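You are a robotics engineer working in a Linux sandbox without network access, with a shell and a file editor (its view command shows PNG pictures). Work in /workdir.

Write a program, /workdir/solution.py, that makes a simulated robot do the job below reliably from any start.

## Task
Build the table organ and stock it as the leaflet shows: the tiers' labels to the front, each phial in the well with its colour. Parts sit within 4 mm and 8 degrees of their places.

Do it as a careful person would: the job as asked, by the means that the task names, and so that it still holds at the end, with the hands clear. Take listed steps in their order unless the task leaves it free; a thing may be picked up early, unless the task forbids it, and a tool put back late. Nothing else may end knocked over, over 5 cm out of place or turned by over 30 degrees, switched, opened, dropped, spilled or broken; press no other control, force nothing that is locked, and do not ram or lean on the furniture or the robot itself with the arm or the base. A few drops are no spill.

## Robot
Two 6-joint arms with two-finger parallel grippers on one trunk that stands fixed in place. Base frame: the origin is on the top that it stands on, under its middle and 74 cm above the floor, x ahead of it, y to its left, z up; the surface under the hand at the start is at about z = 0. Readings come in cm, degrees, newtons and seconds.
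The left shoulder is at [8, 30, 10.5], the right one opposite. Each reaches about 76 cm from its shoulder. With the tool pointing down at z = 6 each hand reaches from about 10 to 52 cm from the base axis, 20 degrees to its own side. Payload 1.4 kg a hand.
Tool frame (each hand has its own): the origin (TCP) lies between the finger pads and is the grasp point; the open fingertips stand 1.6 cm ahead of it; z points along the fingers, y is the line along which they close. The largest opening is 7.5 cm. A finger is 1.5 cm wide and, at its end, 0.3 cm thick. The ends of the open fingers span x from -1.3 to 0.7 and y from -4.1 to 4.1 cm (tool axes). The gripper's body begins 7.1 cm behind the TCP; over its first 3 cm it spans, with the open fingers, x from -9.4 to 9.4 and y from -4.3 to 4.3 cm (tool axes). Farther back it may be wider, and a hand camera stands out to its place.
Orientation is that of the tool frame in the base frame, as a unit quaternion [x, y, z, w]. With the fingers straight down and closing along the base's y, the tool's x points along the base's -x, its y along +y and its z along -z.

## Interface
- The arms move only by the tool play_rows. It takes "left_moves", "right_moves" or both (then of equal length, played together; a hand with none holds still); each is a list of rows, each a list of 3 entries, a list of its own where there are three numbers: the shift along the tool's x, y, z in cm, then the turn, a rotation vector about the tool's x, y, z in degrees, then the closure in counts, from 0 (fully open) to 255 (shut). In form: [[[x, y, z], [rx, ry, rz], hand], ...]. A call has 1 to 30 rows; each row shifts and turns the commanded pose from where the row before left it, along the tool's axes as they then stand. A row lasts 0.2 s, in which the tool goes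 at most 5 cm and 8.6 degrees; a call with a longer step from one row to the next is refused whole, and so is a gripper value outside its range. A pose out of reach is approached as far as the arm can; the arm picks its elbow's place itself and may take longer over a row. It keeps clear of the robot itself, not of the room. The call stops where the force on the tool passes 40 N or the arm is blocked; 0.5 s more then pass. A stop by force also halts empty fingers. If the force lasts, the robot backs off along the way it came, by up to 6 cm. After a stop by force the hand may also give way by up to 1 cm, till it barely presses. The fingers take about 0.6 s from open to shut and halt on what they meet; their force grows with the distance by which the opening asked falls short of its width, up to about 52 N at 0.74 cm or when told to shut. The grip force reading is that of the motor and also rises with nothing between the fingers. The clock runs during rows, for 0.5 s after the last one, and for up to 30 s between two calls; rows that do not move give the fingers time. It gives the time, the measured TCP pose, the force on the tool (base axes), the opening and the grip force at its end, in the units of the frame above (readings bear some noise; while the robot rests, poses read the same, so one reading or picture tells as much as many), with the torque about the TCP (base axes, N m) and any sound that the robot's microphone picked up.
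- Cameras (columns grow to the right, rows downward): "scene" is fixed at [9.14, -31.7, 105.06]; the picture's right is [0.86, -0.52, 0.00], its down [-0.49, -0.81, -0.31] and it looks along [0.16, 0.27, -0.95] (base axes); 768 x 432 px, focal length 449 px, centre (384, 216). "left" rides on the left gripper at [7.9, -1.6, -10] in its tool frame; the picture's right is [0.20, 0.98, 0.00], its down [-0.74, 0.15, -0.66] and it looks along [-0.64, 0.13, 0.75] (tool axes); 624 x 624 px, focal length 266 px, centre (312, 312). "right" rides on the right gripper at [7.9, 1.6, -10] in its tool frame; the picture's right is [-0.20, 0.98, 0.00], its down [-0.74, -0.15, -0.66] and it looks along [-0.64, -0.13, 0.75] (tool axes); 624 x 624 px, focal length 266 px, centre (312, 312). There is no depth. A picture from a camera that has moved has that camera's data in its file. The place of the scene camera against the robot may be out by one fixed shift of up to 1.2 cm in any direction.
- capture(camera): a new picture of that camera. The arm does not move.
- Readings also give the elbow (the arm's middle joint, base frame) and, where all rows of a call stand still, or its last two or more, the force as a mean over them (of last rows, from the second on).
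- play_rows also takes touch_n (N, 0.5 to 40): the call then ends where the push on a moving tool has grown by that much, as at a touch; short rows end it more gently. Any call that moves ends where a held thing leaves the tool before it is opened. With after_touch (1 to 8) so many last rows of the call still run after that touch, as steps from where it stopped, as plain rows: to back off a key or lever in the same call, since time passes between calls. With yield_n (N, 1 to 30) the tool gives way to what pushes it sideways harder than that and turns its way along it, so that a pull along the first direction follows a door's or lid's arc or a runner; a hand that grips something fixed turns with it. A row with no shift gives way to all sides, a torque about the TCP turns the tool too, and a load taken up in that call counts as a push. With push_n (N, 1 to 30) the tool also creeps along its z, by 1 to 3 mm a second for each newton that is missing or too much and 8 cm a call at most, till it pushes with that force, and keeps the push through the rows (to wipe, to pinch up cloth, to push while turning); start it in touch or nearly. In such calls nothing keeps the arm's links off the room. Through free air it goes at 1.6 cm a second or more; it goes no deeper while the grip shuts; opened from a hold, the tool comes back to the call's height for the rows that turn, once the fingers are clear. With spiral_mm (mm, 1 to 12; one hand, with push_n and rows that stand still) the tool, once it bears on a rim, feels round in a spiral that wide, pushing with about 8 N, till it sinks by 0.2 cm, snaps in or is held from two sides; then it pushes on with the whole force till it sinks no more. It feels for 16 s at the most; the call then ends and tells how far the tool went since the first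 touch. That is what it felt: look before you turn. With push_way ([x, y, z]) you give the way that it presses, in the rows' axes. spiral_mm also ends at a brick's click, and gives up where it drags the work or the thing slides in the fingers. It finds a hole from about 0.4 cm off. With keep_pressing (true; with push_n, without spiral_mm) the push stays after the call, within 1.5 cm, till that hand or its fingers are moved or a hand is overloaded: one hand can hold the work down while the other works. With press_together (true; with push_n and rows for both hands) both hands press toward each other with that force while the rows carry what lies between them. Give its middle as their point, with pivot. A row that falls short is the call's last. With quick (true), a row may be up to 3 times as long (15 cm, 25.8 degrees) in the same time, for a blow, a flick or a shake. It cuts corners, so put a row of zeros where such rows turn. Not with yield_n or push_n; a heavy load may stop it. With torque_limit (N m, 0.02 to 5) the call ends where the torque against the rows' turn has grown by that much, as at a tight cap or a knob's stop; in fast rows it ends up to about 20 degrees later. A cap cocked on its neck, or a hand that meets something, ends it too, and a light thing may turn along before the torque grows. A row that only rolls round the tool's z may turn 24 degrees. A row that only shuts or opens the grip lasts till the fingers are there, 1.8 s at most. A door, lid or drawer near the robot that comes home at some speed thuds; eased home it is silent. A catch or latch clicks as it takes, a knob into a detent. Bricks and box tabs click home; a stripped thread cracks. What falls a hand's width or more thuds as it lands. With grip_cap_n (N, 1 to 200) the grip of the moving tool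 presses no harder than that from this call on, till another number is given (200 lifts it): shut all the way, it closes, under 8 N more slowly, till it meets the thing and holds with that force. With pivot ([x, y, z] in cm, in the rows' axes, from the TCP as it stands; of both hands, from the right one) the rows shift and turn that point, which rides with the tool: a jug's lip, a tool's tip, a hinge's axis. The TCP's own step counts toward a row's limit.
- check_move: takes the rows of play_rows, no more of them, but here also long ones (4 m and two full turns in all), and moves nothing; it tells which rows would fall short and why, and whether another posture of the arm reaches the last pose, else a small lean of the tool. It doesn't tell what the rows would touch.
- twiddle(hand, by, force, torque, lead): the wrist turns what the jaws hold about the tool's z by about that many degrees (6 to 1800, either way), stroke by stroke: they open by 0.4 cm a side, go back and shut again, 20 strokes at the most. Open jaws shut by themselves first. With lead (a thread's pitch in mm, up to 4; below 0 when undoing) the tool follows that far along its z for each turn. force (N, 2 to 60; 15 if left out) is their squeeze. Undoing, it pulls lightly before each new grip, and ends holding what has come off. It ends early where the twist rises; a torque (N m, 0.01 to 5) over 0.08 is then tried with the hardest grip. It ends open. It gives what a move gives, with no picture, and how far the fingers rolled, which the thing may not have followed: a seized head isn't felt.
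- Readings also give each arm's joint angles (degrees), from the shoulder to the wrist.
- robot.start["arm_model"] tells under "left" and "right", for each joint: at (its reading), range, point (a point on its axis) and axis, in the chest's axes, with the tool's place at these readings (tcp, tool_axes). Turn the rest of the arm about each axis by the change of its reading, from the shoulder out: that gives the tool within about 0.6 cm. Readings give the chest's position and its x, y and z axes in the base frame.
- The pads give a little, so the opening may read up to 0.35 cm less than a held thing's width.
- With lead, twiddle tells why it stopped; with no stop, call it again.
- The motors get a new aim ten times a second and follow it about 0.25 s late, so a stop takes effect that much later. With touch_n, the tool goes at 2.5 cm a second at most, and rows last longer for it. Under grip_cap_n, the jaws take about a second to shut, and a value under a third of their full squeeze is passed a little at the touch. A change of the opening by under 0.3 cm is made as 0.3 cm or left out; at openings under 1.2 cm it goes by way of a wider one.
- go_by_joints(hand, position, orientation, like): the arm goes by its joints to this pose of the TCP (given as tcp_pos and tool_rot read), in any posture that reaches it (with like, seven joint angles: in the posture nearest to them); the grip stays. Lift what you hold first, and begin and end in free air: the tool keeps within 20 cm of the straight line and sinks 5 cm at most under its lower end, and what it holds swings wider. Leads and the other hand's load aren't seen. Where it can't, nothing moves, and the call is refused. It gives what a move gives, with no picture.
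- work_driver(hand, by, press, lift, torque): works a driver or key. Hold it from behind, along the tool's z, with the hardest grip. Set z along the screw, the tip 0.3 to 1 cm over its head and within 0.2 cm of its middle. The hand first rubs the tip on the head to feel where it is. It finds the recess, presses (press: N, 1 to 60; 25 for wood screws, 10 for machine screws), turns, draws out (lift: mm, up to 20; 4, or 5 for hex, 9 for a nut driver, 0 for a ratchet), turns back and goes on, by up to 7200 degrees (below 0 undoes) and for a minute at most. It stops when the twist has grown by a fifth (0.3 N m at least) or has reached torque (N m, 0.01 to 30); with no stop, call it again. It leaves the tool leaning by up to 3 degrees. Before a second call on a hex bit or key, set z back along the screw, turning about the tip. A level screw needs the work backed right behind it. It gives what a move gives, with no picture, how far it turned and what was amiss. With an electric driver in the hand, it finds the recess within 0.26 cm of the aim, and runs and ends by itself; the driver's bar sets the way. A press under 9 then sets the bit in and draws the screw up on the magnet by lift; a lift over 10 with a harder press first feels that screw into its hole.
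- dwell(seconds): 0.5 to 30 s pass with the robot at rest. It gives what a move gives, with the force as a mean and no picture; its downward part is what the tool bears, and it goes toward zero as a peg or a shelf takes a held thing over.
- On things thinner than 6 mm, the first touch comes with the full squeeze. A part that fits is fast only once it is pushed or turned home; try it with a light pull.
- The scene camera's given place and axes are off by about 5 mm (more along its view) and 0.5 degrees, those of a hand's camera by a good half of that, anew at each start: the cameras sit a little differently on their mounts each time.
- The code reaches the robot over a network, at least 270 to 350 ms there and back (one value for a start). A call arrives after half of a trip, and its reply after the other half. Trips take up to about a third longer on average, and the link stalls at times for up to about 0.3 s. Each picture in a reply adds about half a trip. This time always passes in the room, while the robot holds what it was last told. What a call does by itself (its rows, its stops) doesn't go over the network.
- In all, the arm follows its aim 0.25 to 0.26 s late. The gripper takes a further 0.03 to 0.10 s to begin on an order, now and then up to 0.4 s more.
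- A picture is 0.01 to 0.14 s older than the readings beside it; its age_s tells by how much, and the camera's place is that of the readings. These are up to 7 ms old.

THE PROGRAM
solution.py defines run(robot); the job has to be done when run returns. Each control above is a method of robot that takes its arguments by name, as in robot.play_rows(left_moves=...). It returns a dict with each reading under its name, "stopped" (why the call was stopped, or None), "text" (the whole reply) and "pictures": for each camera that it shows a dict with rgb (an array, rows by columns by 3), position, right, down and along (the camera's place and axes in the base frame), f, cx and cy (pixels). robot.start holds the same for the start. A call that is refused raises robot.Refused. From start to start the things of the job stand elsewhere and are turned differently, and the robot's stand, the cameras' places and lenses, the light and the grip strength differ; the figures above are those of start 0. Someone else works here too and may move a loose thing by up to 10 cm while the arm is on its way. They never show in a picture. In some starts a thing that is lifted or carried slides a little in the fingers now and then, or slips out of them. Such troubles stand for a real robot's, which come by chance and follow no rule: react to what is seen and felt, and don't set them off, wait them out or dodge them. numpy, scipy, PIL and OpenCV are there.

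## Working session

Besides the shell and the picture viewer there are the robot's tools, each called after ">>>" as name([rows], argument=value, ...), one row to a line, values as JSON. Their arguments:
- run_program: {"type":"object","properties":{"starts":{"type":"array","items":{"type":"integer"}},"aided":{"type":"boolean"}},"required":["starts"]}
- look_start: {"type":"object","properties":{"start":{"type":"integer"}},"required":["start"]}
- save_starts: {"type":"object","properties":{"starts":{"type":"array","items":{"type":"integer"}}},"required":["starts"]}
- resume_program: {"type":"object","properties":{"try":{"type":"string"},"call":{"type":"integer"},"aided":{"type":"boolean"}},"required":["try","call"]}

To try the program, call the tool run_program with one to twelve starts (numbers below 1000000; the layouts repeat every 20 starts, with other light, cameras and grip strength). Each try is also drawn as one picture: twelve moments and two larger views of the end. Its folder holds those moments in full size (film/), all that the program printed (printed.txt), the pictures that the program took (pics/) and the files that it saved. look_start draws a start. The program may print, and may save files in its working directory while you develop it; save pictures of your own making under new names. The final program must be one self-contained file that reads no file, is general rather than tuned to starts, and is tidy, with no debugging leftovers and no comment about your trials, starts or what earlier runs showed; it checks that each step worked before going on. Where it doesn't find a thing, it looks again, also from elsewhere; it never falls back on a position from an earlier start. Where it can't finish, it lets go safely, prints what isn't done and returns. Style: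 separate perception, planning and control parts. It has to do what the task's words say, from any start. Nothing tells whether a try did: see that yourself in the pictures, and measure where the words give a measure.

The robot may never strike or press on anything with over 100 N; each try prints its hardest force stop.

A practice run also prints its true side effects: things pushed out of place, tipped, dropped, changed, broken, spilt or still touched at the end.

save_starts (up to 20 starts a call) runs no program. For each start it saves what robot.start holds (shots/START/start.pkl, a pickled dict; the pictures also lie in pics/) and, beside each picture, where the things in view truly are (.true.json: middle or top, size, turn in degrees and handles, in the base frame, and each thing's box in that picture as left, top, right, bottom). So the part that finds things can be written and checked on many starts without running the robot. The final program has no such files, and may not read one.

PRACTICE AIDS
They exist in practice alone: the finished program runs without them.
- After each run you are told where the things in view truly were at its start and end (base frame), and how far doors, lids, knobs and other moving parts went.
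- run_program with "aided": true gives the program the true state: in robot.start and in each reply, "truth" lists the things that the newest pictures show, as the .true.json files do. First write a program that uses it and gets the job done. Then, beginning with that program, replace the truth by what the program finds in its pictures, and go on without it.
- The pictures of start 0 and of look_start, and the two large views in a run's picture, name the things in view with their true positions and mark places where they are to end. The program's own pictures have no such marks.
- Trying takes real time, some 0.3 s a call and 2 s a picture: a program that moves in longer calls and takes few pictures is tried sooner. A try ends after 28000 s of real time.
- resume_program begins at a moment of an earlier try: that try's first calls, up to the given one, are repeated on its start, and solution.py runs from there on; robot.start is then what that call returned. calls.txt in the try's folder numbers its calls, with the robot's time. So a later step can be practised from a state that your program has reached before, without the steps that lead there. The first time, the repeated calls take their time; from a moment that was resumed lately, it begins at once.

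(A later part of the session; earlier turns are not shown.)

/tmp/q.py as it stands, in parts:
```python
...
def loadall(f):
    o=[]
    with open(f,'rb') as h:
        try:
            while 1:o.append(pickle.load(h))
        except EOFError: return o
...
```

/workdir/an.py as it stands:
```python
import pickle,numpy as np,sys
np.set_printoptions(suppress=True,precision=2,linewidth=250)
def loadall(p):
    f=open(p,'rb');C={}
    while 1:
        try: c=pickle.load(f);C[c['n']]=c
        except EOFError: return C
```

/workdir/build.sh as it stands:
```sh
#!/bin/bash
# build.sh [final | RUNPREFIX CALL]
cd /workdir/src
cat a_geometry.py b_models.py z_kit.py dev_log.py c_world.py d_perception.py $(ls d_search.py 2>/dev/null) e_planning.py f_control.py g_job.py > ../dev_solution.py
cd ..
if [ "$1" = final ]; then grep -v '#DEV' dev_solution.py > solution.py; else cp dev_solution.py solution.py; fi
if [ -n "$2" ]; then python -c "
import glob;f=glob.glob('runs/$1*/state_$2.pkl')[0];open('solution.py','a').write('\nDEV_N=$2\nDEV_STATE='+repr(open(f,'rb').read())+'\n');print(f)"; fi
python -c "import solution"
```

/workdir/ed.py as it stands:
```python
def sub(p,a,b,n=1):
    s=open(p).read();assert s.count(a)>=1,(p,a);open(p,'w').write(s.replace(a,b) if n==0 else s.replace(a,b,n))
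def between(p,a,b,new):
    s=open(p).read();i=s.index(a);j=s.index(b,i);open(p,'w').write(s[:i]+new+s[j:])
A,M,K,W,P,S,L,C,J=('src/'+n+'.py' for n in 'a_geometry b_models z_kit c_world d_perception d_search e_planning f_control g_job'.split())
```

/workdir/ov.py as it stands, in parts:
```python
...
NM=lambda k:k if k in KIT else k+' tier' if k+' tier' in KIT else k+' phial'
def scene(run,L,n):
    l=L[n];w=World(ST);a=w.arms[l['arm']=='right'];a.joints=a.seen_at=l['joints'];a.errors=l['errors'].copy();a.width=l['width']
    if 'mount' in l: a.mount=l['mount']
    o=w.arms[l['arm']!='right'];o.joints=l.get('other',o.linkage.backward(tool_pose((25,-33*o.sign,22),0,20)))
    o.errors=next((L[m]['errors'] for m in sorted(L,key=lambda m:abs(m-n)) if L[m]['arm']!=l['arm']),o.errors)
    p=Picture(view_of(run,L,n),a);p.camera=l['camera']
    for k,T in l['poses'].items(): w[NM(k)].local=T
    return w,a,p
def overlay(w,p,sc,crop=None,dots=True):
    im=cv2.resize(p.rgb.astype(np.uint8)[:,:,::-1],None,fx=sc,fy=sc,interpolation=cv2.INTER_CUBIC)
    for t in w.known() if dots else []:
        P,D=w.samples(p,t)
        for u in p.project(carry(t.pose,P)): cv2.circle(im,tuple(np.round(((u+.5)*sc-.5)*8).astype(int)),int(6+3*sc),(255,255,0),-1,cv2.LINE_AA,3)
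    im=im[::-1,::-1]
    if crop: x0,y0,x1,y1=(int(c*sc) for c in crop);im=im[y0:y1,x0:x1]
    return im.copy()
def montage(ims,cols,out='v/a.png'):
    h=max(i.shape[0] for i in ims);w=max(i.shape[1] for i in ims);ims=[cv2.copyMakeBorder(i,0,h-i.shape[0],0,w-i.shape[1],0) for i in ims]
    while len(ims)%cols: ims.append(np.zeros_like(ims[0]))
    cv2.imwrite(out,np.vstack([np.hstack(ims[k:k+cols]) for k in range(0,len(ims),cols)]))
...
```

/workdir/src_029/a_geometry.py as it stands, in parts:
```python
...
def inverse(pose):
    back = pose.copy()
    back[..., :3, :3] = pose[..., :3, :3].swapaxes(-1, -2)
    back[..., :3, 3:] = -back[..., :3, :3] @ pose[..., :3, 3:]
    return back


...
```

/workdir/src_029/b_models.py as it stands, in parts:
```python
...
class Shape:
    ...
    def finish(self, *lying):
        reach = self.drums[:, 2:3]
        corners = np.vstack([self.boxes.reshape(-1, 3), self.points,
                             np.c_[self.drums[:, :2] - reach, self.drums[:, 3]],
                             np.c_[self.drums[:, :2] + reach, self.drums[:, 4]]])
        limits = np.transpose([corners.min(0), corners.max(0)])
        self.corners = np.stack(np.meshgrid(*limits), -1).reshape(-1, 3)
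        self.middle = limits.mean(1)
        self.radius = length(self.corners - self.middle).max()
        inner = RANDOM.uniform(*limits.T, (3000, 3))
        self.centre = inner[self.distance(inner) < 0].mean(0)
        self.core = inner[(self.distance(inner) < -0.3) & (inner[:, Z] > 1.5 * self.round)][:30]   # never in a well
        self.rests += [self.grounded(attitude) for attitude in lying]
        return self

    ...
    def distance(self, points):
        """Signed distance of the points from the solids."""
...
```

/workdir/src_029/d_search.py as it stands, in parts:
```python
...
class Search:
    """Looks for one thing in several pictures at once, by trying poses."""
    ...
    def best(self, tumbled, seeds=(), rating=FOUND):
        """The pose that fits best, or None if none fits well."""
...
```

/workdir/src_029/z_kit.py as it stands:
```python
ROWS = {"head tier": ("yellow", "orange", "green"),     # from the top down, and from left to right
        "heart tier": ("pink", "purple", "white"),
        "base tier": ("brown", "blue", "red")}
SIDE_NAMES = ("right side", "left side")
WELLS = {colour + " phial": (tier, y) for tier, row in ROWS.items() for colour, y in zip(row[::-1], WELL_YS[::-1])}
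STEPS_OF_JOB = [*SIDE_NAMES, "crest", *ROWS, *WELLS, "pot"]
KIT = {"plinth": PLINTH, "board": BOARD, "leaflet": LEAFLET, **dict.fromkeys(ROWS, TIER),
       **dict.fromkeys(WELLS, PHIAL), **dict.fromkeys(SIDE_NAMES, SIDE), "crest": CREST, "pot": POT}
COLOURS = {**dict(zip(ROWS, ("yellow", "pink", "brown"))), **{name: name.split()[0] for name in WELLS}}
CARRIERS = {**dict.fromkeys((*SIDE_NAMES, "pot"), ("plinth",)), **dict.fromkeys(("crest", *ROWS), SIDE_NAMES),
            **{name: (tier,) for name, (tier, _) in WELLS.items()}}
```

```bash
cd /workdir && sed -n 1,552p src/d_perception.py
```

```text
class View:
    """A hand camera at a pose, and the part of its picture that the hand leaves free."""

    def __init__(self, arm):
        self.arm, self.camera = arm, arm.camera()
        self.size, self.focal, self.centre = arm.size, arm.focal, arm.centre
        self.other_hand = arm.other.tool()
        covered = np.zeros(self.size[::-1], np.uint8)
        lens = nudge(arm.mount, arm.errors[MOUNT])
        balls = hand_balls(arm.width, arm.sign)
        fingers = balls[balls[:, 3] == 0, :3]
        for way in (-1, 1):
            for piece in (fingers[:, Z] > -1.5, fingers[:, Z] < -1.3):
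                outline = self.project(fingers[piece & (way * fingers[:, Y] >= 0)], lens)
                cv2.fillConvexPoly(covered, cv2.convexHull(outline.astype(np.int32)), 1)
        covered[int(self.project(np.array([[0.6, 0, -6.2]]), lens)[0, 1]):] = 1
        self.free = cv2.dilate(covered, np.ones((11, 11), np.uint8)) == 0
        self.free[:3] = self.free[-3:] = self.free[:, :3] = self.free[:, -3:] = False

    def project(self, points, camera=None):
        seen = carry(inverse(self.camera if camera is None else camera), points)
        return self.centre + self.focal * seen[..., :2] / np.maximum(seen[..., 2:], 0.3)

    def cells(self, pixels):
        """Row and column indices; what is outside of the picture lands on its border."""
        cells = np.clip(pixels + 0.5, 0, self.size - 1).astype(int)
        return cells[..., 1], cells[..., 0]

    def normals(self, points, tangents, camera=None):
        along = self.project(points + 0.02 * tangents, camera) - self.project(points, camera)
        return unit(along)[..., ::-1] * [1, -1]

    def edge_samples(self, shape, pose, spacing=4):
        """The shape's edge samples, thinned to lie about so many pixels apart."""
        camera = inverse(pose) @ self.camera
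        points, tangents = shape.edges_from(camera[:3, 3])
        apart = length(self.project(points + STEP * tangents, camera) - self.project(points, camera))
        kept = np.arange(len(points)) * 0.618034 % 1 < apart / spacing
        return points[kept], tangents[kept]

    def outline_of(self, shape, pose):
        """The edge samples that would show if nothing else were in the way."""
        points = self.edge_samples(shape, pose)[0]
        return points[~shape.hides((inverse(pose) @ self.camera)[:3, 3], points)]


def tone_of(rgb):
    """Colours in the terms of PAINTS."""
    return np.log(rgb + 25) @ np.float32([[1 / 3, 1, 0], [1 / 3, -1, -1], [1 / 3, 0, 1]])


def paint_miss(tones, name):
    """How unlike the paint the tones are, in standard deviations; gloss and shade may pale or deepen it."""
    brightness, hue = PAINTS[name][0], np.float32(PAINTS[name][1:])
    depth = np.clip(tones[..., 1:] @ hue / (hue @ hue), 0.7, 1.2)
    return np.hypot((tones[..., 0] - brightness) / 0.4, length(tones[..., 1:] - depth[..., None] * hue) / 0.1)


class EdgeField:
    """For eight directions: how much of an edge lies at or near each pixel."""

    def __init__(self, sharp, free):
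        self.maps, self.free = {0: sharp * free}, free

    def blurred(self, reach):
        if reach not in self.maps:
            disc = cv2.getStructuringElement(cv2.MORPH_ELLIPSE, (reach + 1, reach + 1))
            self.maps[reach] = np.array([cv2.GaussianBlur(cv2.dilate(sharp, disc), (0, 0), reach / 2)
                                         for sharp in self.maps[0]]) * self.free
        return self.maps[reach]

    def near(self, cells, normals, reach):
        return self.blurred(reach)[(self.direction(normals), *cells)] / 255

    def without(self, cells, normals, free):
        """The field with these edges rubbed out."""
        known = np.zeros_like(self.maps[0])
        for aside in (-1, 0, 1):
            known[((self.direction(normals) + aside) % 8, *cells)] = 1
        disc = cv2.getStructuringElement(cv2.MORPH_ELLIPSE, (5, 5))
        return EdgeField(self.maps[0] >> 2 * np.array([cv2.dilate(each, disc) for each in known]), free)

    @staticmethod
    def direction(normals):
        return np.rint(np.arctan2(normals[..., 1], normals[..., 0]) * 8 / np.pi).astype(int) % 8


class Picture(View):
    """A picture taken by a hand camera, with the edges and paints in it."""

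    def __init__(self, rgb, arm):
        super().__init__(arm)
        self.rgb = cv2.GaussianBlur(rgb.astype(np.float32), (0, 0), 0.6)
        self.tones = tone_of(self.rgb)
        self.paint_maps, self.explained, self.matched = {}, {}, {}

    @cached_property
    def edges(self):
        levels = cv2.GaussianBlur(np.log(self.rgb + 25), (0, 0), 0.7)
        gx, gy = cv2.Sobel(levels, -1, 1, 0) / 8, cv2.Sobel(levels, -1, 0, 1) / 8
        xx, xy, yy = (gx * gx).sum(2), (gx * gy).sum(2), (gy * gy).sum(2)
        slopes = [np.sqrt(abs(xx * c * c + 2 * xy * c * s + yy * s * s))
                  for c, s in np.float32([(np.cos(a), np.sin(a)) for a in np.arange(8) * np.pi / 8])]
        maps = [np.tanh(np.maximum(slopes[i] - 1.5 * slopes[i - 4] - 0.004, 0) / 0.04) for i in range(8)]
        return EdgeField((255 * np.array(maps)).astype(np.uint8), self.free)

    def paint_map(self, name):
        if name not in self.paint_maps:
            likeness = np.exp(-0.5 * paint_miss(self.tones, name) ** 2)
            self.paint_maps[name] = (255 * likeness).astype(np.uint8)
        return self.paint_maps[name]

    def seek(self, pose, root, points, tangents):
        """Twists of the pose that bring the edge samples, which ride on it, onto edges; best first.

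        The twists that are tried spread as the root times a normal variable.
        """
        pixels = self.project(points)
        _, patch, crowd = np.unique(pixels // 40, axis=0, return_inverse=True, return_counts=True)
        chosen = np.argsort(RANDOM.random(len(points)) * crowd[patch.ravel()])[:250]
        normals, points = self.normals(points[chosen], tangents[chosen]), carry(inverse(pose), points[chosen])

        def moved(draws):
            return self.project(points, inverse(nudge(pose, draws @ root.T)) @ self.camera)

        def rate(draws, reach):
            cells = self.cells(moved(draws))
            return (self.edges.near(cells, normals, reach).mean(1) / (self.free[cells].mean(1) + 0.1)
                    - 0.001 * length(draws) ** 2)

        axes = np.eye(root.shape[1])
        slopes = (moved(0.01 * axes) - pixels[chosen]).reshape(len(axes), -1) / 0.01
        metric = slopes @ slopes.T / len(points)
        blur = np.sqrt(np.trace(metric))
        if blur < 1.5:
            return np.zeros((1, 6))
        draws = 1.6 * RANDOM.normal(size=(int(np.clip(2 * blur ** 3, 300, 10000)), len(axes)))
        for reach, kept in [(8, 150), (8, 80)] * bool(blur > 6) + [(4, 40), (4, 16), (2, 8), (2, 4)]:
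            whiten = np.linalg.cholesky(metric / reach ** 2 + axes)
            draws = draws[best_apart(draws @ whiten, rate(draws, reach), kept, 1.5)]
            near = np.repeat(draws, 1200 // kept, 0)
            draws = np.vstack([draws, near + 0.4 * RANDOM.normal(size=near.shape) @ np.linalg.inv(whiten)])
        return draws[best_apart(draws @ whiten, rate(draws, 2), 4 if blur > 6 else 1, 3)] @ root.T

    def edges_across(self, pixels, normals, reach):
        """Offsets and strengths of the five strongest edges along each normal."""
        offsets = np.arange(-reach - 1, reach + 1.01, 0.5)
        profile = 0
        for aside in (-1, 0, 1):
            at = (pixels + aside * normals[:, ::-1] * [1, -1])[:, None] + offsets[:, None] * normals[:, None]
            profile = profile + cv2.remap(self.rgb, at.astype(np.float32), None, cv2.INTER_LINEAR,
                                          borderMode=cv2.BORDER_REPLICATE) / 3
        slope = length(profile[:, 2:] - profile[:, :-2])
        before, here, after = slope[:, :-2], slope[:, 1:-1], slope[:, 2:]
        peak = (here >= before) & (here > after)
        places = offsets[2:-2] + peak * 0.25 * (before - after) / np.minimum(before - 2 * here + after, -1e-6)
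        contrast = here / (length(profile[:, 2:-2]) + 40)
        strength = peak * contrast ** 2 / (contrast ** 2 + 0.06 ** 2)
        strongest = np.argsort(-strength, 1)[:, :5]
        return np.take_along_axis(places, strongest, 1), np.take_along_axis(strength, strongest, 1)


class EdgeMatch:
    """The picture's edges near a part's visible edge samples."""

    def __init__(self, picture, pose, points, tangents, reach):
        points, tangents = carry(pose, points), tangents @ pose[:3, :3].T
        pixels, normals = picture.project(points), picture.normals(points, tangents)
        depth = carry(inverse(picture.camera), points)[:, Z:]
        slope = np.c_[picture.focal * normals, -(normals * (pixels - picture.centre)).sum(1)] / depth
        slope = slope @ picture.camera[:3, :3].T
        self.jacobian = np.c_[slope, np.cross(points - pose[:3, 3], slope)]
        self.model_error = 0.02 * picture.focal / depth[:, 0]
        self.places, self.strengths = picture.edges_across(pixels, normals, reach)

    def weigh(self, twist, tolerance):
        """Where the edges lie once the part has moved by the twist, and how sure each is."""
        miss = (self.places - (self.jacobian @ twist)[:, None]) / np.hypot(tolerance, self.model_error)[:, None]
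        weights = self.strengths * np.exp(-0.5 * miss ** 2)
        total = weights.sum(1)
        return (weights * self.places).sum(1) / (total + 1e-9), total / (total + 0.25)


def best_apart(places, scores, count, apart):
    """The indices of the best scores, leaving out those whose places are close to a better one's."""
    left, chosen = np.argsort(-scores), []
    while len(left) and len(chosen) < count:
        chosen.append(left[0])
        left = left[abs(places[left] - places[left[0]]).max(1) > apart]
    return chosen


def bears_out(thing, points, found):
    """Whether enough of a thing's edge samples were found, in each of its thirds as well."""
    if thing.shape in (BOARD, LEAFLET):
        return found.mean() > MATCHED - 0.1
    along = np.ptp(thing.shape.corners, axis=0).argmax()
    third = np.digitize(points[:, along], np.linspace(*np.sort(thing.shape.corners[:, along])[[0, -1]], 4)[1:3])
    worst = ((np.bincount(third, found) + 8) / (np.bincount(third) + 12)).min()
    needed = MATCHED - 0.05 * min(thing.false_alarms, 3)
    return found.mean() > needed + 0.07 * thing.missed and worst > needed - 0.08


def label_line(face, z):
    """Points along a tier's front (-1) or back (1) face."""
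    return np.array([(2.33 * face, y, z) for y in np.arange(-7.5, 7.6, 0.25)])


def transport(source, target):
    """Turns a twist about one point into the same motion about another."""
    matrix = np.eye(6)
    matrix[:3, 3:] = np.cross(np.eye(3), target - source).T
    return matrix


def both_axes(rotation):
    return np.kron(np.eye(2), rotation[:3, :3])


class Fit(namedtuple("Fit", "change cov found")):
    """A change of the states, their covariance after it, and how surely each edge sample was found."""

    @property
    def quality(self):
        found = np.concatenate(list(self.found.values()))
        return found.sum() / (len(found) + 4)


class World:
    """The arms and the things, with the joint uncertainty of all of them."""

    EDGE_BIAS = spread(0.02, 0.12)      # what one picture can't tell about a part's pose

    def __init__(self, start):
        self.arms = [Arm("left", start, 0), Arm("right", start, 30)]
        self.arms[0].other, self.arms[1].other = self.arms[::-1]
        self.things = {name: Thing(name, 60 + 6 * i) for i, name in enumerate(KIT)}
        self.cov = np.diag(np.r_[Arm.PRIOR, Arm.PRIOR, np.zeros(6 * len(KIT))] ** 2)

    def __getitem__(self, name):
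        return self.things[name]

    def known(self):
        return [thing for thing in self.things.values() if thing.local is not None]

    def missing(self):
        return [thing for thing in self.things.values() if thing.local is None or thing.missed]

    def layout(self):
        """The poses of the known things that no hand holds, by name."""
        return {thing.name: thing.pose for thing in self.known() if not thing.holder}

    def rename(self, things, names):
        """Swaps the names among things that are alike."""
        for thing, name in zip(things, names):
            thing.name, self.things[name] = name, thing

    def rewrite(self, slots, rows, noise):
        """Makes these states the linear function of all states that rows gives, plus noise."""
        change = np.eye(len(self.cov))
        change[slots] = rows
        self.cov = change @ self.cov @ change.T
        self.cov[slots, slots] += np.diag(np.square(noise))

    def own_rows(self, slots):
        return np.eye(len(self.cov))[slots]

    def arm_rows(self, arm, camera):
        """The pose of the arm's camera or tool, and its twist as a function of the states."""
        probes = arm.errors + 1e-4 * np.vstack([np.zeros(30), np.eye(30)])
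        poses = arm.camera(probes) if camera else arm.tool(errors=probes)
        return poses[0], twist_between(poses[0], poses[1:]).T / 1e-4 @ self.own_rows(arm.slots)

    def thing_rows(self, thing):
        if not thing.holder:
            return self.own_rows(thing.slots)
        tool, rows = self.arm_rows(thing.holder, False)
        return (transport(tool[:3, 3], thing.pose[:3, 3]) @ rows
                + both_axes(tool) @ self.own_rows(thing.slots))

    def age(self, arm):
        """The slack of a joint is drawn anew as the joint turns."""
        kept = np.exp(-abs(arm.joints - arm.seen_at) / 12 - 0.01)
        slots = slice(arm.slots.start + SLACK.start, arm.slots.stop)
        self.rewrite(slots, kept[:, None] * self.own_rows(slots), Arm.SLACK_SPREAD * np.sqrt(1 - kept ** 2))
        arm.errors[SLACK] *= kept
        arm.seen_at = arm.joints

    def put(self, thing, pose, doubt):
        """Starts a thing afresh at this pose."""
        thing.local = inverse(thing.holder.tool()) @ pose if thing.holder else pose
        thing.missed, thing.fell_at, thing.seated = False, None, False
        thing.label_votes, thing.cap_misses = 0, []
        self.rewrite(thing.slots, 0, doubt)

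    def loosen(self, thing, doubt):
        """The thing may have moved by this much; a held one turns about the grip."""
        lever = transport(np.zeros(3), thing.local[:3, 3]) if thing.holder else np.eye(6)
        self.cov[thing.slots, thing.slots] += lever @ np.diag(doubt ** 2) @ lever.T

    def jolt(self, things, doubt):
        """The things may have been pushed about as one."""
        levers = sum(self.own_rows(thing.slots).T @ transport(things[0].pose[:3, 3], thing.pose[:3, 3])
                     for thing in things)
        self.cov += levers @ np.diag(doubt ** 2) @ levers.T

    def correct(self, change):
        for arm in self.arms:
            arm.errors += change[arm.slots]
        for thing in self.known():
            thing.local = nudge(thing.local, change[thing.slots])

    def assume(self, rows, values, doubt):
        """Takes in that rows times the states' errors has these values."""
        gain = self.cov @ rows.T @ np.linalg.inv(rows @ self.cov @ rows.T + np.diag(np.square(doubt)))
        self.correct(gain @ values)
        self.cov -= gain @ rows @ self.cov

    def attach(self, thing, arm, held):
        """The fingers have shut on the thing, and drawn it into the plane of the pose held."""
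        self.age(arm)
        tool, rows = self.arm_rows(arm, False)
        rows = self.own_rows(thing.slots) - transport(tool[:3, 3], thing.pose[:3, 3]) @ rows
        self.rewrite(thing.slots, both_axes(tool).T @ rows, np.zeros(6))
        thing.local, thing.holder, arm.load = inverse(tool) @ thing.pose, arm, thing
        thing.seated, thing.false_alarms = False, 0
        self.loosen(thing, spread((0.04, 0.5, 0.04), (3, 0.4, 3)))
        drawn = [1, 3, 5]
        about_grip = transport(thing.local[:3, 3], np.zeros(3))[drawn]
        self.assume(about_grip @ self.own_rows(thing.slots),
                    about_grip @ twist_between(thing.local, held), spread(0.08, 0.6)[drawn])

    def detach(self, thing, doubt):
        arm = thing.holder
        self.age(arm)
        self.rewrite(thing.slots, self.thing_rows(thing), doubt)
        thing.local, thing.holder, arm.load = thing.pose, None, None

    def lose(self, thing):
        """The thing has fallen out of the hand, or has been pushed away."""
        thing.fell_at = carry(thing.pose, thing.shape.middle[None])[0]
        if thing.holder:
            thing.holder.load = None
        thing.holder, thing.local, thing.missed = None, None, False

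    def visible(self, view, points, without=None):
        """Which points are in view, and hidden neither by a hand nor by a known thing."""
        seen = view.free[view.cells(view.project(points))]
        solids = [(thing.shape, thing.pose) for thing in self.known() if thing is not without]
        for shape, pose in solids + [(IDLE_HAND, view.other_hand)]:
            if seen.any():
                back = inverse(pose)
                seen[seen] = ~shape.hides((back @ view.camera)[:3, 3], carry(back, points[seen]))
        return seen

    def samples(self, view, thing):
        pose = thing.pose
        points, tangents = view.edge_samples(thing.shape, pose)
        seen = self.visible(view, carry(pose, points))
        return points[seen], tangents[seen]

    def relative_rows(self, picture, things):
        """The things' twists as the camera sees them, as a function of the states."""
        camera, rows = self.arm_rows(picture.arm, True)
        return np.vstack([self.thing_rows(thing) - transport(camera[:3, 3], thing.pose[:3, 3]) @ rows
                          for thing in things])

    def align(self, picture, samples):
        """First guesses of the states' errors, from a search over the camera's likely poses."""
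        anchor = max(samples, key=lambda thing: len(samples[thing][0]))
        rows = self.relative_rows(picture, [anchor])
        doubt = rows @ self.cov @ rows.T + np.diag(self.EDGE_BIAS ** 2)
        points = np.vstack([carry(thing.pose, samples[thing][0]) for thing in samples])
        tangents = np.vstack([samples[thing][1] @ thing.pose[:3, :3].T for thing in samples])
        twists = picture.seek(anchor.pose, np.linalg.cholesky(doubt), points, tangents)
        return twists @ np.linalg.solve(doubt, rows @ self.cov)

    def fit(self, picture, samples, change):
        """Fits the things' edges, starting from a change of the states."""
        things = list(samples)
        rows = self.relative_rows(picture, things)
        doubt = rows @ self.cov @ rows.T + np.diag(np.tile(self.EDGE_BIAS ** 2, len(things)))
        twists = rows @ change
        poses = [thing.pose for thing in things]
        blocks = [slice(6 * i, 6 * i + 6) for i in range(len(things))]
        for tolerances in ((3, 3, 2.3, 2.3, 1.7, 1.7, 1.3), (1.3, 1, 1, 0.8, 0.8, 0.8)):
            begin = twists
            matches = [EdgeMatch(picture, nudge(pose, begin[block]), *samples[thing], 2 * tolerances[0] + 2)
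                       for thing, pose, block in zip(things, poses, blocks)]
            for tolerance in tolerances:
                information, pull, found = np.zeros(doubt.shape), np.zeros(len(doubt)), {}
                for thing, match, block in zip(things, matches, blocks):
                    places, weights = match.weigh((twists - begin)[block], tolerance)
                    weighted = match.jacobian.T * weights / (1 + match.model_error ** 2)
                    information[block, block] = weighted @ match.jacobian
                    pull[block] = weighted @ (places + match.jacobian @ begin[block])
                    found[thing] = weights
                solved = np.linalg.inv(np.eye(len(doubt)) + information @ doubt)
                twists = doubt @ solved @ pull
        gain = self.cov @ rows.T @ solved
        return Fit(gain @ pull, self.cov - gain @ information @ rows @ self.cov, found)

    def take_in(self, picture, fit, samples):
        self.correct(fit.change)
        self.cov = (fit.cov + fit.cov.T) / 2
        picture.camera = picture.arm.camera()
        picture.matched.update({thing: fit.found[thing].mean() for thing in samples})

    def slides(self, picture, thing):
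        """Poses (tool frame) to which a held thing may have slid or turned between the fingers."""
        tool, pose = thing.holder.tool(), thing.pose
        across = tool[:3, Y]
        down = across[Z] * across - [0, 0, 1]
        ways = [np.r_[down, 0, 0, 0], np.r_[0.25 * np.cross(across, unit(down)), 0, 0, 0], np.r_[0, 0, 0, 0.1 * across]]
        root = transport((tool @ [0, 0, 1, 1])[:3], pose[:3, 3]) @ np.transpose(ways)
        points, tangents = picture.edge_samples(thing.shape, pose)
        shown = ~thing.shape.hides((inverse(pose) @ picture.camera)[:3, 3], points)
        shown &= carry(inverse(picture.camera) @ pose, points)[:, Z] > 2
        shown &= (abs(picture.project(carry(pose, points)) - picture.centre) < 0.6 * picture.size).all(1)
        if shown.sum() < 12:
            return []
        twists = picture.seek(pose, root, carry(pose, points[shown]), tangents[shown] @ pose[:3, :3].T)
        return inverse(tool) @ nudge(pose, twists)

    def follow(self, picture, thing):
        """Fits a held thing: where it was, or where it has slid if that fits clearly better."""
        held, before, options = thing.local, self.cov, []
        tool, expected = thing.holder.tool(), len(self.samples(picture, thing)[0])
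        for local in [held, held.copy(), *self.slides(picture, thing)]:
            thing.local, self.cov = local, before.copy()
            if local is not held:
                self.loosen(thing, SLID)
            samples = {thing: self.samples(picture, thing)}
            count = len(samples[thing][0])
            if count >= 12:
                fit = self.fit(picture, samples, np.zeros(len(before)))
                corners = thing.shape.corners
                moved = carry(tool @ nudge(local, fit.change[thing.slots]), corners) - carry(tool @ held, corners)
                unlikely = 0.03 + 0.012 * length(moved).max() + 0.1 * max(moved[:, Z].mean() - 0.3, 0)
                rating = 0.45 + (fit.quality - 0.45) * min(count / max(expected, 1), 1)
                options.append((rating - unlikely * (local is not held), local, fit, samples))
        thing.local, self.cov = held, before
        if options:
            rating, local, fit, samples = max(options, key=lambda option: option[0])
            picture.quality[thing], picture.counts[thing] = fit.quality, len(samples[thing][0])  #DEV
            if rating > MATCHED:
                thing.local = local
                self.take_in(picture, fit, samples)
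                if local is not held: log("  SLID", thing.name, round(options[0][0], 2), round(fit.quality, 2), twist_between(thing.holder.tool() @ held, thing.pose) * [1, 1, 1, 57, 57, 57])  #DEV

    def refit(self, picture, thing, seen, quality):
        """Tries whether a thing that fits only this well has just shifted or leant a little; returns whether."""
        before, samples = self.cov.copy(), {thing: seen}
        self.loosen(thing, TUMBLED)
        fit = max((self.fit(picture, samples, guess) for guess in self.align(picture, samples)),
                  key=lambda each: each.quality)
        log("  refit", thing.name, round(quality, 2), round(fit.quality, 2), fit.change[thing.slots] * [1, 1, 1, 57, 57, 57])  #DEV
        if fit.quality > max(MATCHED, quality) + 0.1 and bears_out(thing, seen[0], fit.found[thing]):
            self.take_in(picture, fit, samples)
            return True
        self.cov = before
        return False

    def compare(self, picture):
        """Fits the things that stand about, and notes which of them aren't where they were."""
        samples = {thing: self.samples(picture, thing) for thing in self.known() if not thing.holder}
        samples = {thing: seen for thing, seen in samples.items() if len(seen[0]) >= 12}
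        picture.counts.update({thing: len(seen[0]) for thing, seen in samples.items()})  #DEV
        if not samples:
            return
        fits = [self.fit(picture, samples, guess) for guess in self.align(picture, samples)]
        fit = max(fits, key=lambda each: each.quality)
        if len(fits) > 1:
            fit = self.fit(picture, samples, fit.change)
        picture.quality.update({thing: found.mean() for thing, found in fit.found.items()})  #DEV
        picture.raw = (fit, samples)  #DEV
        if len(fits) > 1 and fit.quality < MATCHED - 0.05:
            return
        found = fit.found
        matched = {thing: seen for thing, seen in samples.items() if bears_out(thing, seen[0], found[thing])}
        if matched:
            self.take_in(picture, fit if len(matched) == len(samples) else self.fit(picture, matched, fit.change), matched)
        for thing, seen in samples.items():
            if thing.shape not in (BOARD, LEAFLET) and len(seen[0]) >= 45:
                if len(seen[0]) > min(250, 0.5 * len(picture.outline_of(thing.shape, thing.pose))):
                    thing.missed = not (thing in matched or self.refit(picture, thing, seen, found[thing].mean()))

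    def observe(self, picture):
        """Takes a picture in, and notes in it which things it bore out."""
        arm = picture.arm
        self.age(arm)
        picture.camera = arm.camera()
        picture.counts, picture.quality = {}, {}  #DEV
        if arm.load:
            self.follow(picture, arm.load)
        self.compare(picture)
        if arm.other.load:
            self.follow(picture, arm.other.load)
        for thing in picture.matched:
            self.read_colours(picture, thing)

    def read_colours(self, picture, thing):
        if thing.shape is TIER:
            self.read_label(picture, thing)
        elif thing.shape is PHIAL and not thing.holder:
            cap = carry(thing.pose, PHIAL.spots[np.array(PHIAL.paints) == "own"])
            tones = picture.tones[picture.cells(picture.project(cap[self.visible(picture, cap)]))]
            if len(tones) >= 5:
                thing.cap_misses.append([np.minimum(paint_miss(tones, COLOURS[name]), 4).mean() for name in WELLS])

    def read_label(self, picture, tier):
        """The label makes one long face ripple in colour; turns the tier round if that is its back."""
        for face in (-1, 1):
            low, middle, high = (carry(tier.pose, label_line(face, z)) for z in (0.35, 0.85, 1.35))
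            height = (picture.project(high) - picture.project(low)) * picture.normals(middle, tier.pose[:3, Y])
            seen = self.visible(picture, low) & self.visible(picture, high) & (abs(height.sum(1)) > 4)
            if seen.mean() > 0.5:
                tones = picture.tones[picture.cells(picture.project(middle[seen]))]
                ripple = np.percentile(length(tones[3:] - tones[:-3]), 70)
                vote = int(ripple > 0.11) - int(ripple < 0.07)
                tier.label_votes = min(tier.label_votes - face * vote, 3)
        if tier.label_votes < 0:
            tier.local, tier.label_votes = tier.local @ turn(Z, 180), -tier.label_votes

    def sort_phials(self):
        """Gives the phials the names that suit their caps best, as these were seen of late."""
        phials = [self[name] for name in WELLS]
        misses = [np.mean(thing.cap_misses[-8:] or np.zeros((1, len(WELLS))), 0) for thing in phials]
        self.rename(phials, [phials[i].name for i in linear_sum_assignment(misses)[1]])

    def sight_fingers(self, picture):
        """Finds how the camera sits on its mount, from the outline of the open fingers."""
        arm, outline = picture.arm, finger_outline(picture.arm.width)
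        twist, doubt = np.zeros(6), np.diag(spread(0.3, 0.25) ** 2)
        picture.camera = lens = nudge(arm.mount, arm.errors[MOUNT])
        for tolerance in (6, 5, 4, 3, 2, 1.5, 1, 1, 0.8):
            match = EdgeMatch(picture, nudge(np.eye(4), twist), outline.points[::2], outline.tangents[::2],
                              2 * tolerance + 2)
            begin = twist
            for _ in range(3):
                places, weights = match.weigh(twist - begin, tolerance)
                weighted = match.jacobian.T * weights
                twist = np.linalg.solve(weighted @ match.jacobian + np.linalg.inv(doubt),
                                        weighted @ (places + match.jacobian @ begin))
        if weights.mean() > MATCHED:
            rows = -transport(lens[:3, 3], np.zeros(3)) @ self.own_rows(arm.slots)[MOUNT]
            self.assume(rows[:3], twist[:3], np.full(3, 0.06))
        picture.camera = arm.camera()
        log("fingers", arm.name, round(weights.mean(), 2), twist[:3])  #DEV
```

```bash
cd /workdir && for f in rl.py sv.py ts.py ov.py; do echo "--- $f"; cat $f | cut -c1-260; done; ls runs/030_start71/*.pkl | tr '\n' ' '
```

```text
--- rl.py
from lib0 import *
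import sys
L=pickle.load(open(sys.argv[1]+'/log.pkl','rb'));last=None
for h,cmd,r,tag,*g in L:
    if not tag: continue
    if tag!=last: print('\n',h,tag,end=' ')
    last=tag;p=np.array(r[h+'_tcp_pos']);e=np.round((p-(g[0] if g else cmd[:3,3]))*100).astype(int)
    if tag[:5] in('press','touch','drag'): print('\n  ',cmd[:3,3].round(2),p,r[h+'_ft_force'],r['stopped'] or '',end='')
    else: print(f'({e[0]},{e[1]},{e[2]})',end='')
--- sv.py
import sys,cv2,numpy as np,pickle
# sv.py out scale cols run ids(:crop)...   pictures turned by 180
out,sc,cols,run=sys.argv[1],float(sys.argv[2]),int(sys.argv[3]),sys.argv[4]
ims=[]
for f in sys.argv[5:]:
    crop=None
    if ':' in f: f,c=f.split(':'); crop=list(map(int,c.split(',')))
    i=pickle.load(open(f'{run}/snap_{int(f):02d}.pkl','rb'))['pic']['rgb'][::-1,::-1,::-1]
    if crop: i=i[crop[1]:crop[3],crop[0]:crop[2]]
    i=cv2.resize(i,None,fx=sc,fy=sc,interpolation=cv2.INTER_CUBIC if sc>1 else cv2.INTER_AREA)
    cv2.putText(i,f,(3,18),0,0.7,(0,255,255),2)
    ims.append(i)
h=max(i.shape[0] for i in ims);w=max(i.shape[1] for i in ims)
ims=[cv2.copyMakeBorder(i,0,h-i.shape[0],0,w-i.shape[1],0) for i in ims]
while len(ims)%cols: ims.append(np.zeros_like(ims[0]))
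cv2.imwrite('v/'+out+'.png',np.vstack([np.hstack(ims[k:k+cols]) for k in range(0,len(ims),cols)]))
--- ts.py
from ov import *
import time
def album(run,ns=None):
    L=loadall(run+'/looks.pkl');ns=ns or list(L)[:7];P=[];ref=L[ns[-1]]['poses']
    for n in ns:
        w,a,p=scene(run,L,n);p.camera=ref['plinth']@inverse(L[n]['poses']['plinth'])@p.camera;P.append(p)
    return w,P
def stances(shape,count,levels):
    rests=np.array(shape.rests)[RANDOM.integers(len(shape.rests),size=count)]
    return shift(z=RANDOM.choice(levels,count))@turn(Z,RANDOM.uniform(0,360,count))@rests
region=lambda p:(p[:,0]>12)&(p[:,0]<72)&(abs(p[:,1])<65)
if __name__=='__main__':
  for r in sys.argv[1:]:
    t00=time.time();run=glob.glob(f'runs/{r}*')[0];w,P=album(run);true={t.name:t.pose for t in w.known()}
    for t in w.known():
        if t.name not in('plinth','board'): t.local=None
    for name in ['leaflet','head','heart','base','blue','green','red','purple','pink','yellow','white','orange','brown','pot','right side','left side','crest','xside','xcrest','xpot','xbrown','xwhite','xbase']:
        t0=time.time()
        if name[0]=='x':
            o=w[{'side':'left side'}.get(name[1:],name[1:])];t=Thing(name,o.shape,o.colour,0)
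        else: t=w[name]
        S=Search(w,t,P);n=int(60000 if not t.shape.round else 8000)
        f=S.best(S.guesses(stances(t.shape,n,[0,1.2,1.2]),region),np.array([1,1,0,0,0,1]))
        if f is None: print(name,None,end=' | ');continue
        T=f[0];c=carry(T,t.shape.middle[None])[0]
        cands=[true[k] for k in true if w[k].shape is t.shape and (k==name or t.shape in(SIDE,PHIAL))]
        err=min([length(carry(x,t.shape.middle[None])[0]-c) for x in cands],default=-1)
        print(f'{name} {f[1]*100:.0f}/{f[2]*100:.0f}'+(f' ERR{c}' if err>.3 or err<0 else '')+(' lying' if T[2,2]<.5 else ''),end=' | ')
        if name[0]!='x' and f[1]>.5: t.local=T
    print(f'{time.time()-t00:.0f}s\n')
--- ov.py
# ov.py run scale cols n[:x0,y0,x1,y1]...  overlay of the estimate (rotated pictures)
from an import *
import glob,json
exec(open('dev_solution.py').read())
log=lambda *a:0
def view_of(run,L,n):
    fs=sorted([f for f in glob.glob(run+'/pics/*.png') if '/000_' not in f],key=lambda f:int(f.split('/')[-1].split('_')[0]))
    k=L[n]['cap']-1+len(fs)-max(l['cap'] for l in L.values()) if 'cap' in L[n] else sorted(L).index(n)+7
    return cv2.imread(fs[k])[:,:,::-1]
ST=pickle.load(open('shots/0/start.pkl','rb'))
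NM=lambda k:k if k in KIT else k+' tier' if k+' tier' in KIT else k+' phial'
def scene(run,L,n):
    l=L[n];w=World(ST);a=w.arms[l['arm']=='right'];a.joints=a.seen_at=l['joints'];a.errors=l['errors'].copy();a.width=l['width']
    if 'mount' in l: a.mount=l['mount']
    o=w.arms[l['arm']!='right'];o.joints=l.get('other',o.linkage.backward(tool_pose((25,-33*o.sign,22),0,20)))
    o.errors=next((L[m]['errors'] for m in sorted(L,key=lambda m:abs(m-n)) if L[m]['arm']!=l['arm']),o.errors)
    p=Picture(view_of(run,L,n),a);p.camera=l['camera']
    for k,T in l['poses'].items(): w[NM(k)].local=T
    return w,a,p
def overlay(w,p,sc,crop=None,dots=True):
    im=cv2.resize(p.rgb.astype(np.uint8)[:,:,::-1],None,fx=sc,fy=sc,interpolation=cv2.INTER_CUBIC)
    for t in w.known() if dots else []:
        P,D=w.samples(p,t)
        for u in p.project(carry(t.pose,P)): cv2.circle(im,tuple(np.round(((u+.5)*sc-.5)*8).astype(int)),int(6+3*sc),(255,255,0),-1,cv2.LINE_AA,3)
    im=im[::-1,::-1]
    if crop: x0,y0,x1,y1=(int(c*sc) for c in crop);im=im[y0:y1,x0:x1]
    return im.copy()
def montage(ims,cols,out='v/a.png'):
    h=max(i.shape[0] for i in ims);w=max(i.shape[1] for i in ims);ims=[cv2.copyMakeBorder(i,0,h-i.shape[0],0,w-i.shape[1],0) for i in ims]
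    while len(ims)%cols: ims.append(np.zeros_like(ims[0]))
    cv2.imwrite(out,np.vstack([np.hstack(ims[k:k+cols]) for k in range(0,len(ims),cols)]))
if __name__=='__main__':
    run=glob.glob(f'runs/{sys.argv[1]}*')[0];L=loadall(run+'/looks.pkl');sc=float(sys.argv[2]);ims=[]
    for s in sys.argv[4:]:
        dots=not s.startswith('r');s=s.lstrip('r');n=int(s.split(':')[0]);crop=list(map(int,s.split(':')[1].split(','))) if ':' in s else (0,190,624,624)
        w,a,p=scene(run,L,n);im=overlay(w,p,sc,crop,dots);cv2.putText(im,str(n),(3,18),0,.7,(0,255,255),2);ims.append(im)
    montage(ims,int(sys.argv[3]))
runs/030_start71/calls.pkl runs/030_start71/looks.pkl runs/030_start71/state_170.pkl runs/030_start71/state_248.pkl runs/030_start71/state_26.pkl runs/030_start71/state_320.pkl runs/030_start71/state_392.pkl runs/030_start71/state_468.pkl runs/030_start71/state_62.pkl runs/030_start71/state_86.pkl 
```

```bash
cd /workdir && export OMP_NUM_THREADS=1 && python - <<'E' 2>&1 | grep -v Warn
from ed import *
sub(M,'''        self.centre = inner[self.distance(inner) < 0].mean(0)
''','''        self.centre = np.average(inner, 0, (self.distance(inner) < 0) + 1e-9)
''')
E
./build.sh; cat > so.py <<'E'
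# so.py RUN thing tumbled n... : replay of a search, with the candidates drawn
from ov import *
run=glob.glob(f'runs/{sys.argv[1]}*')[0];L=loadall(run+'/looks.pkl');name=NM(sys.argv[2]);ns=list(map(int,sys.argv[4:]));P=[];ref=L[ns[-1]]['poses']
for n in ns:
    w,a,p=scene(run,L,n);p.camera=ref['board']@inverse(L[n]['poses']['board'])@p.camera;P.append(p)
log=lambda *a:print(*a)
t=w[name];t.local=None
import os,time
if 'FELL' in os.environ: t.fell_at=np.array(eval(os.environ['FELL']),float)
for k in range(int(os.environ.get('N',1))):
    t0=time.time();T=Search(w,t,P).best(bool(int(sys.argv[3])));print(round(time.time()-t0,1),'s')
t.local=T
montage([overlay(w,p,1) for p in P],3)
E
N=3 python so.py 030_start71 'right side' 1 82 84 86
```

```text
Traceback (most recent call last):
  File "/workdir/so.py", line 5, in <module>
    w,a,p=scene(run,L,n);p.camera=ref['board']@inverse(L[n]['poses']['board'])@p.camera;P.append(p)
          ~~~~~^^^^^^^^^
  File "/workdir/ov.py", line 13, in scene
    l=L[n];w=World(ST);a=w.arms[l['arm']=='right'];a.joints=a.seen_at=l['joints'];a.errors=l['errors'].copy();a.width=l['width']
      ~^^^
KeyError: 82
```

View /workdir/v/a.png

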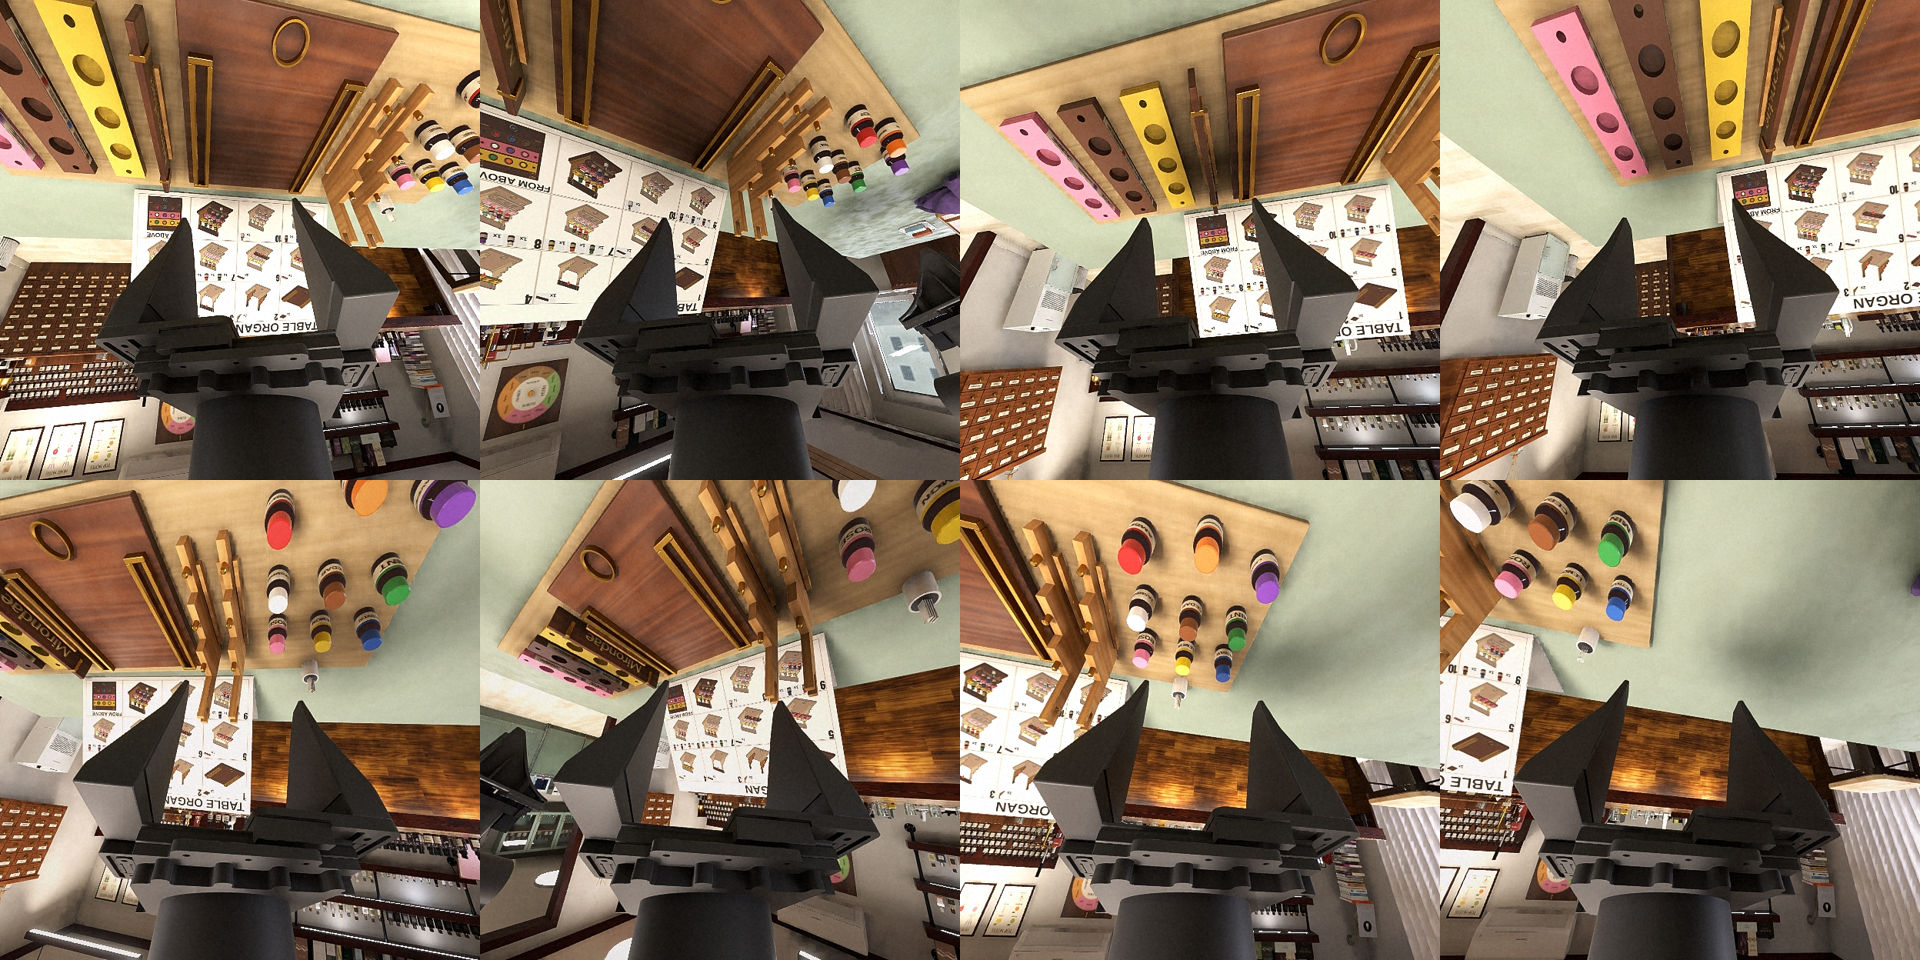

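```bash
cd /workdir && export OMP_NUM_THREADS=1 && N=4 python so.py 030_start71 'right side' 1 84 86
```

```text
2.8 s
2.2 s
2.3 s
2.2 s
```

```bash
cd /workdir && export OMP_NUM_THREADS=1 && sed -i 's/^log=lambda \*a:print(\*a)/import ov;ov.log=print/' so.py && N=4 python so.py 030_start71 'right side' 1 84 86
```

```text
  search right side FOUND 1 1.12  0.83 [ 33.14 -10.65   3.61] 4 0.09
2.9 s
  search right side FOUND 1 0.99 FLOATS 0.7 [ 9.23 55.19 10.31] -120 -0.13
2.3 s
  search right side FOUND 1 1.14  0.84 [ 33.07 -10.75   3.85] 5 0.07
2.4 s
  search right side FOUND 1 1.13 FLOATS 0.78 [11.39 55.   10.65] 150 -0.1
2.4 s
```

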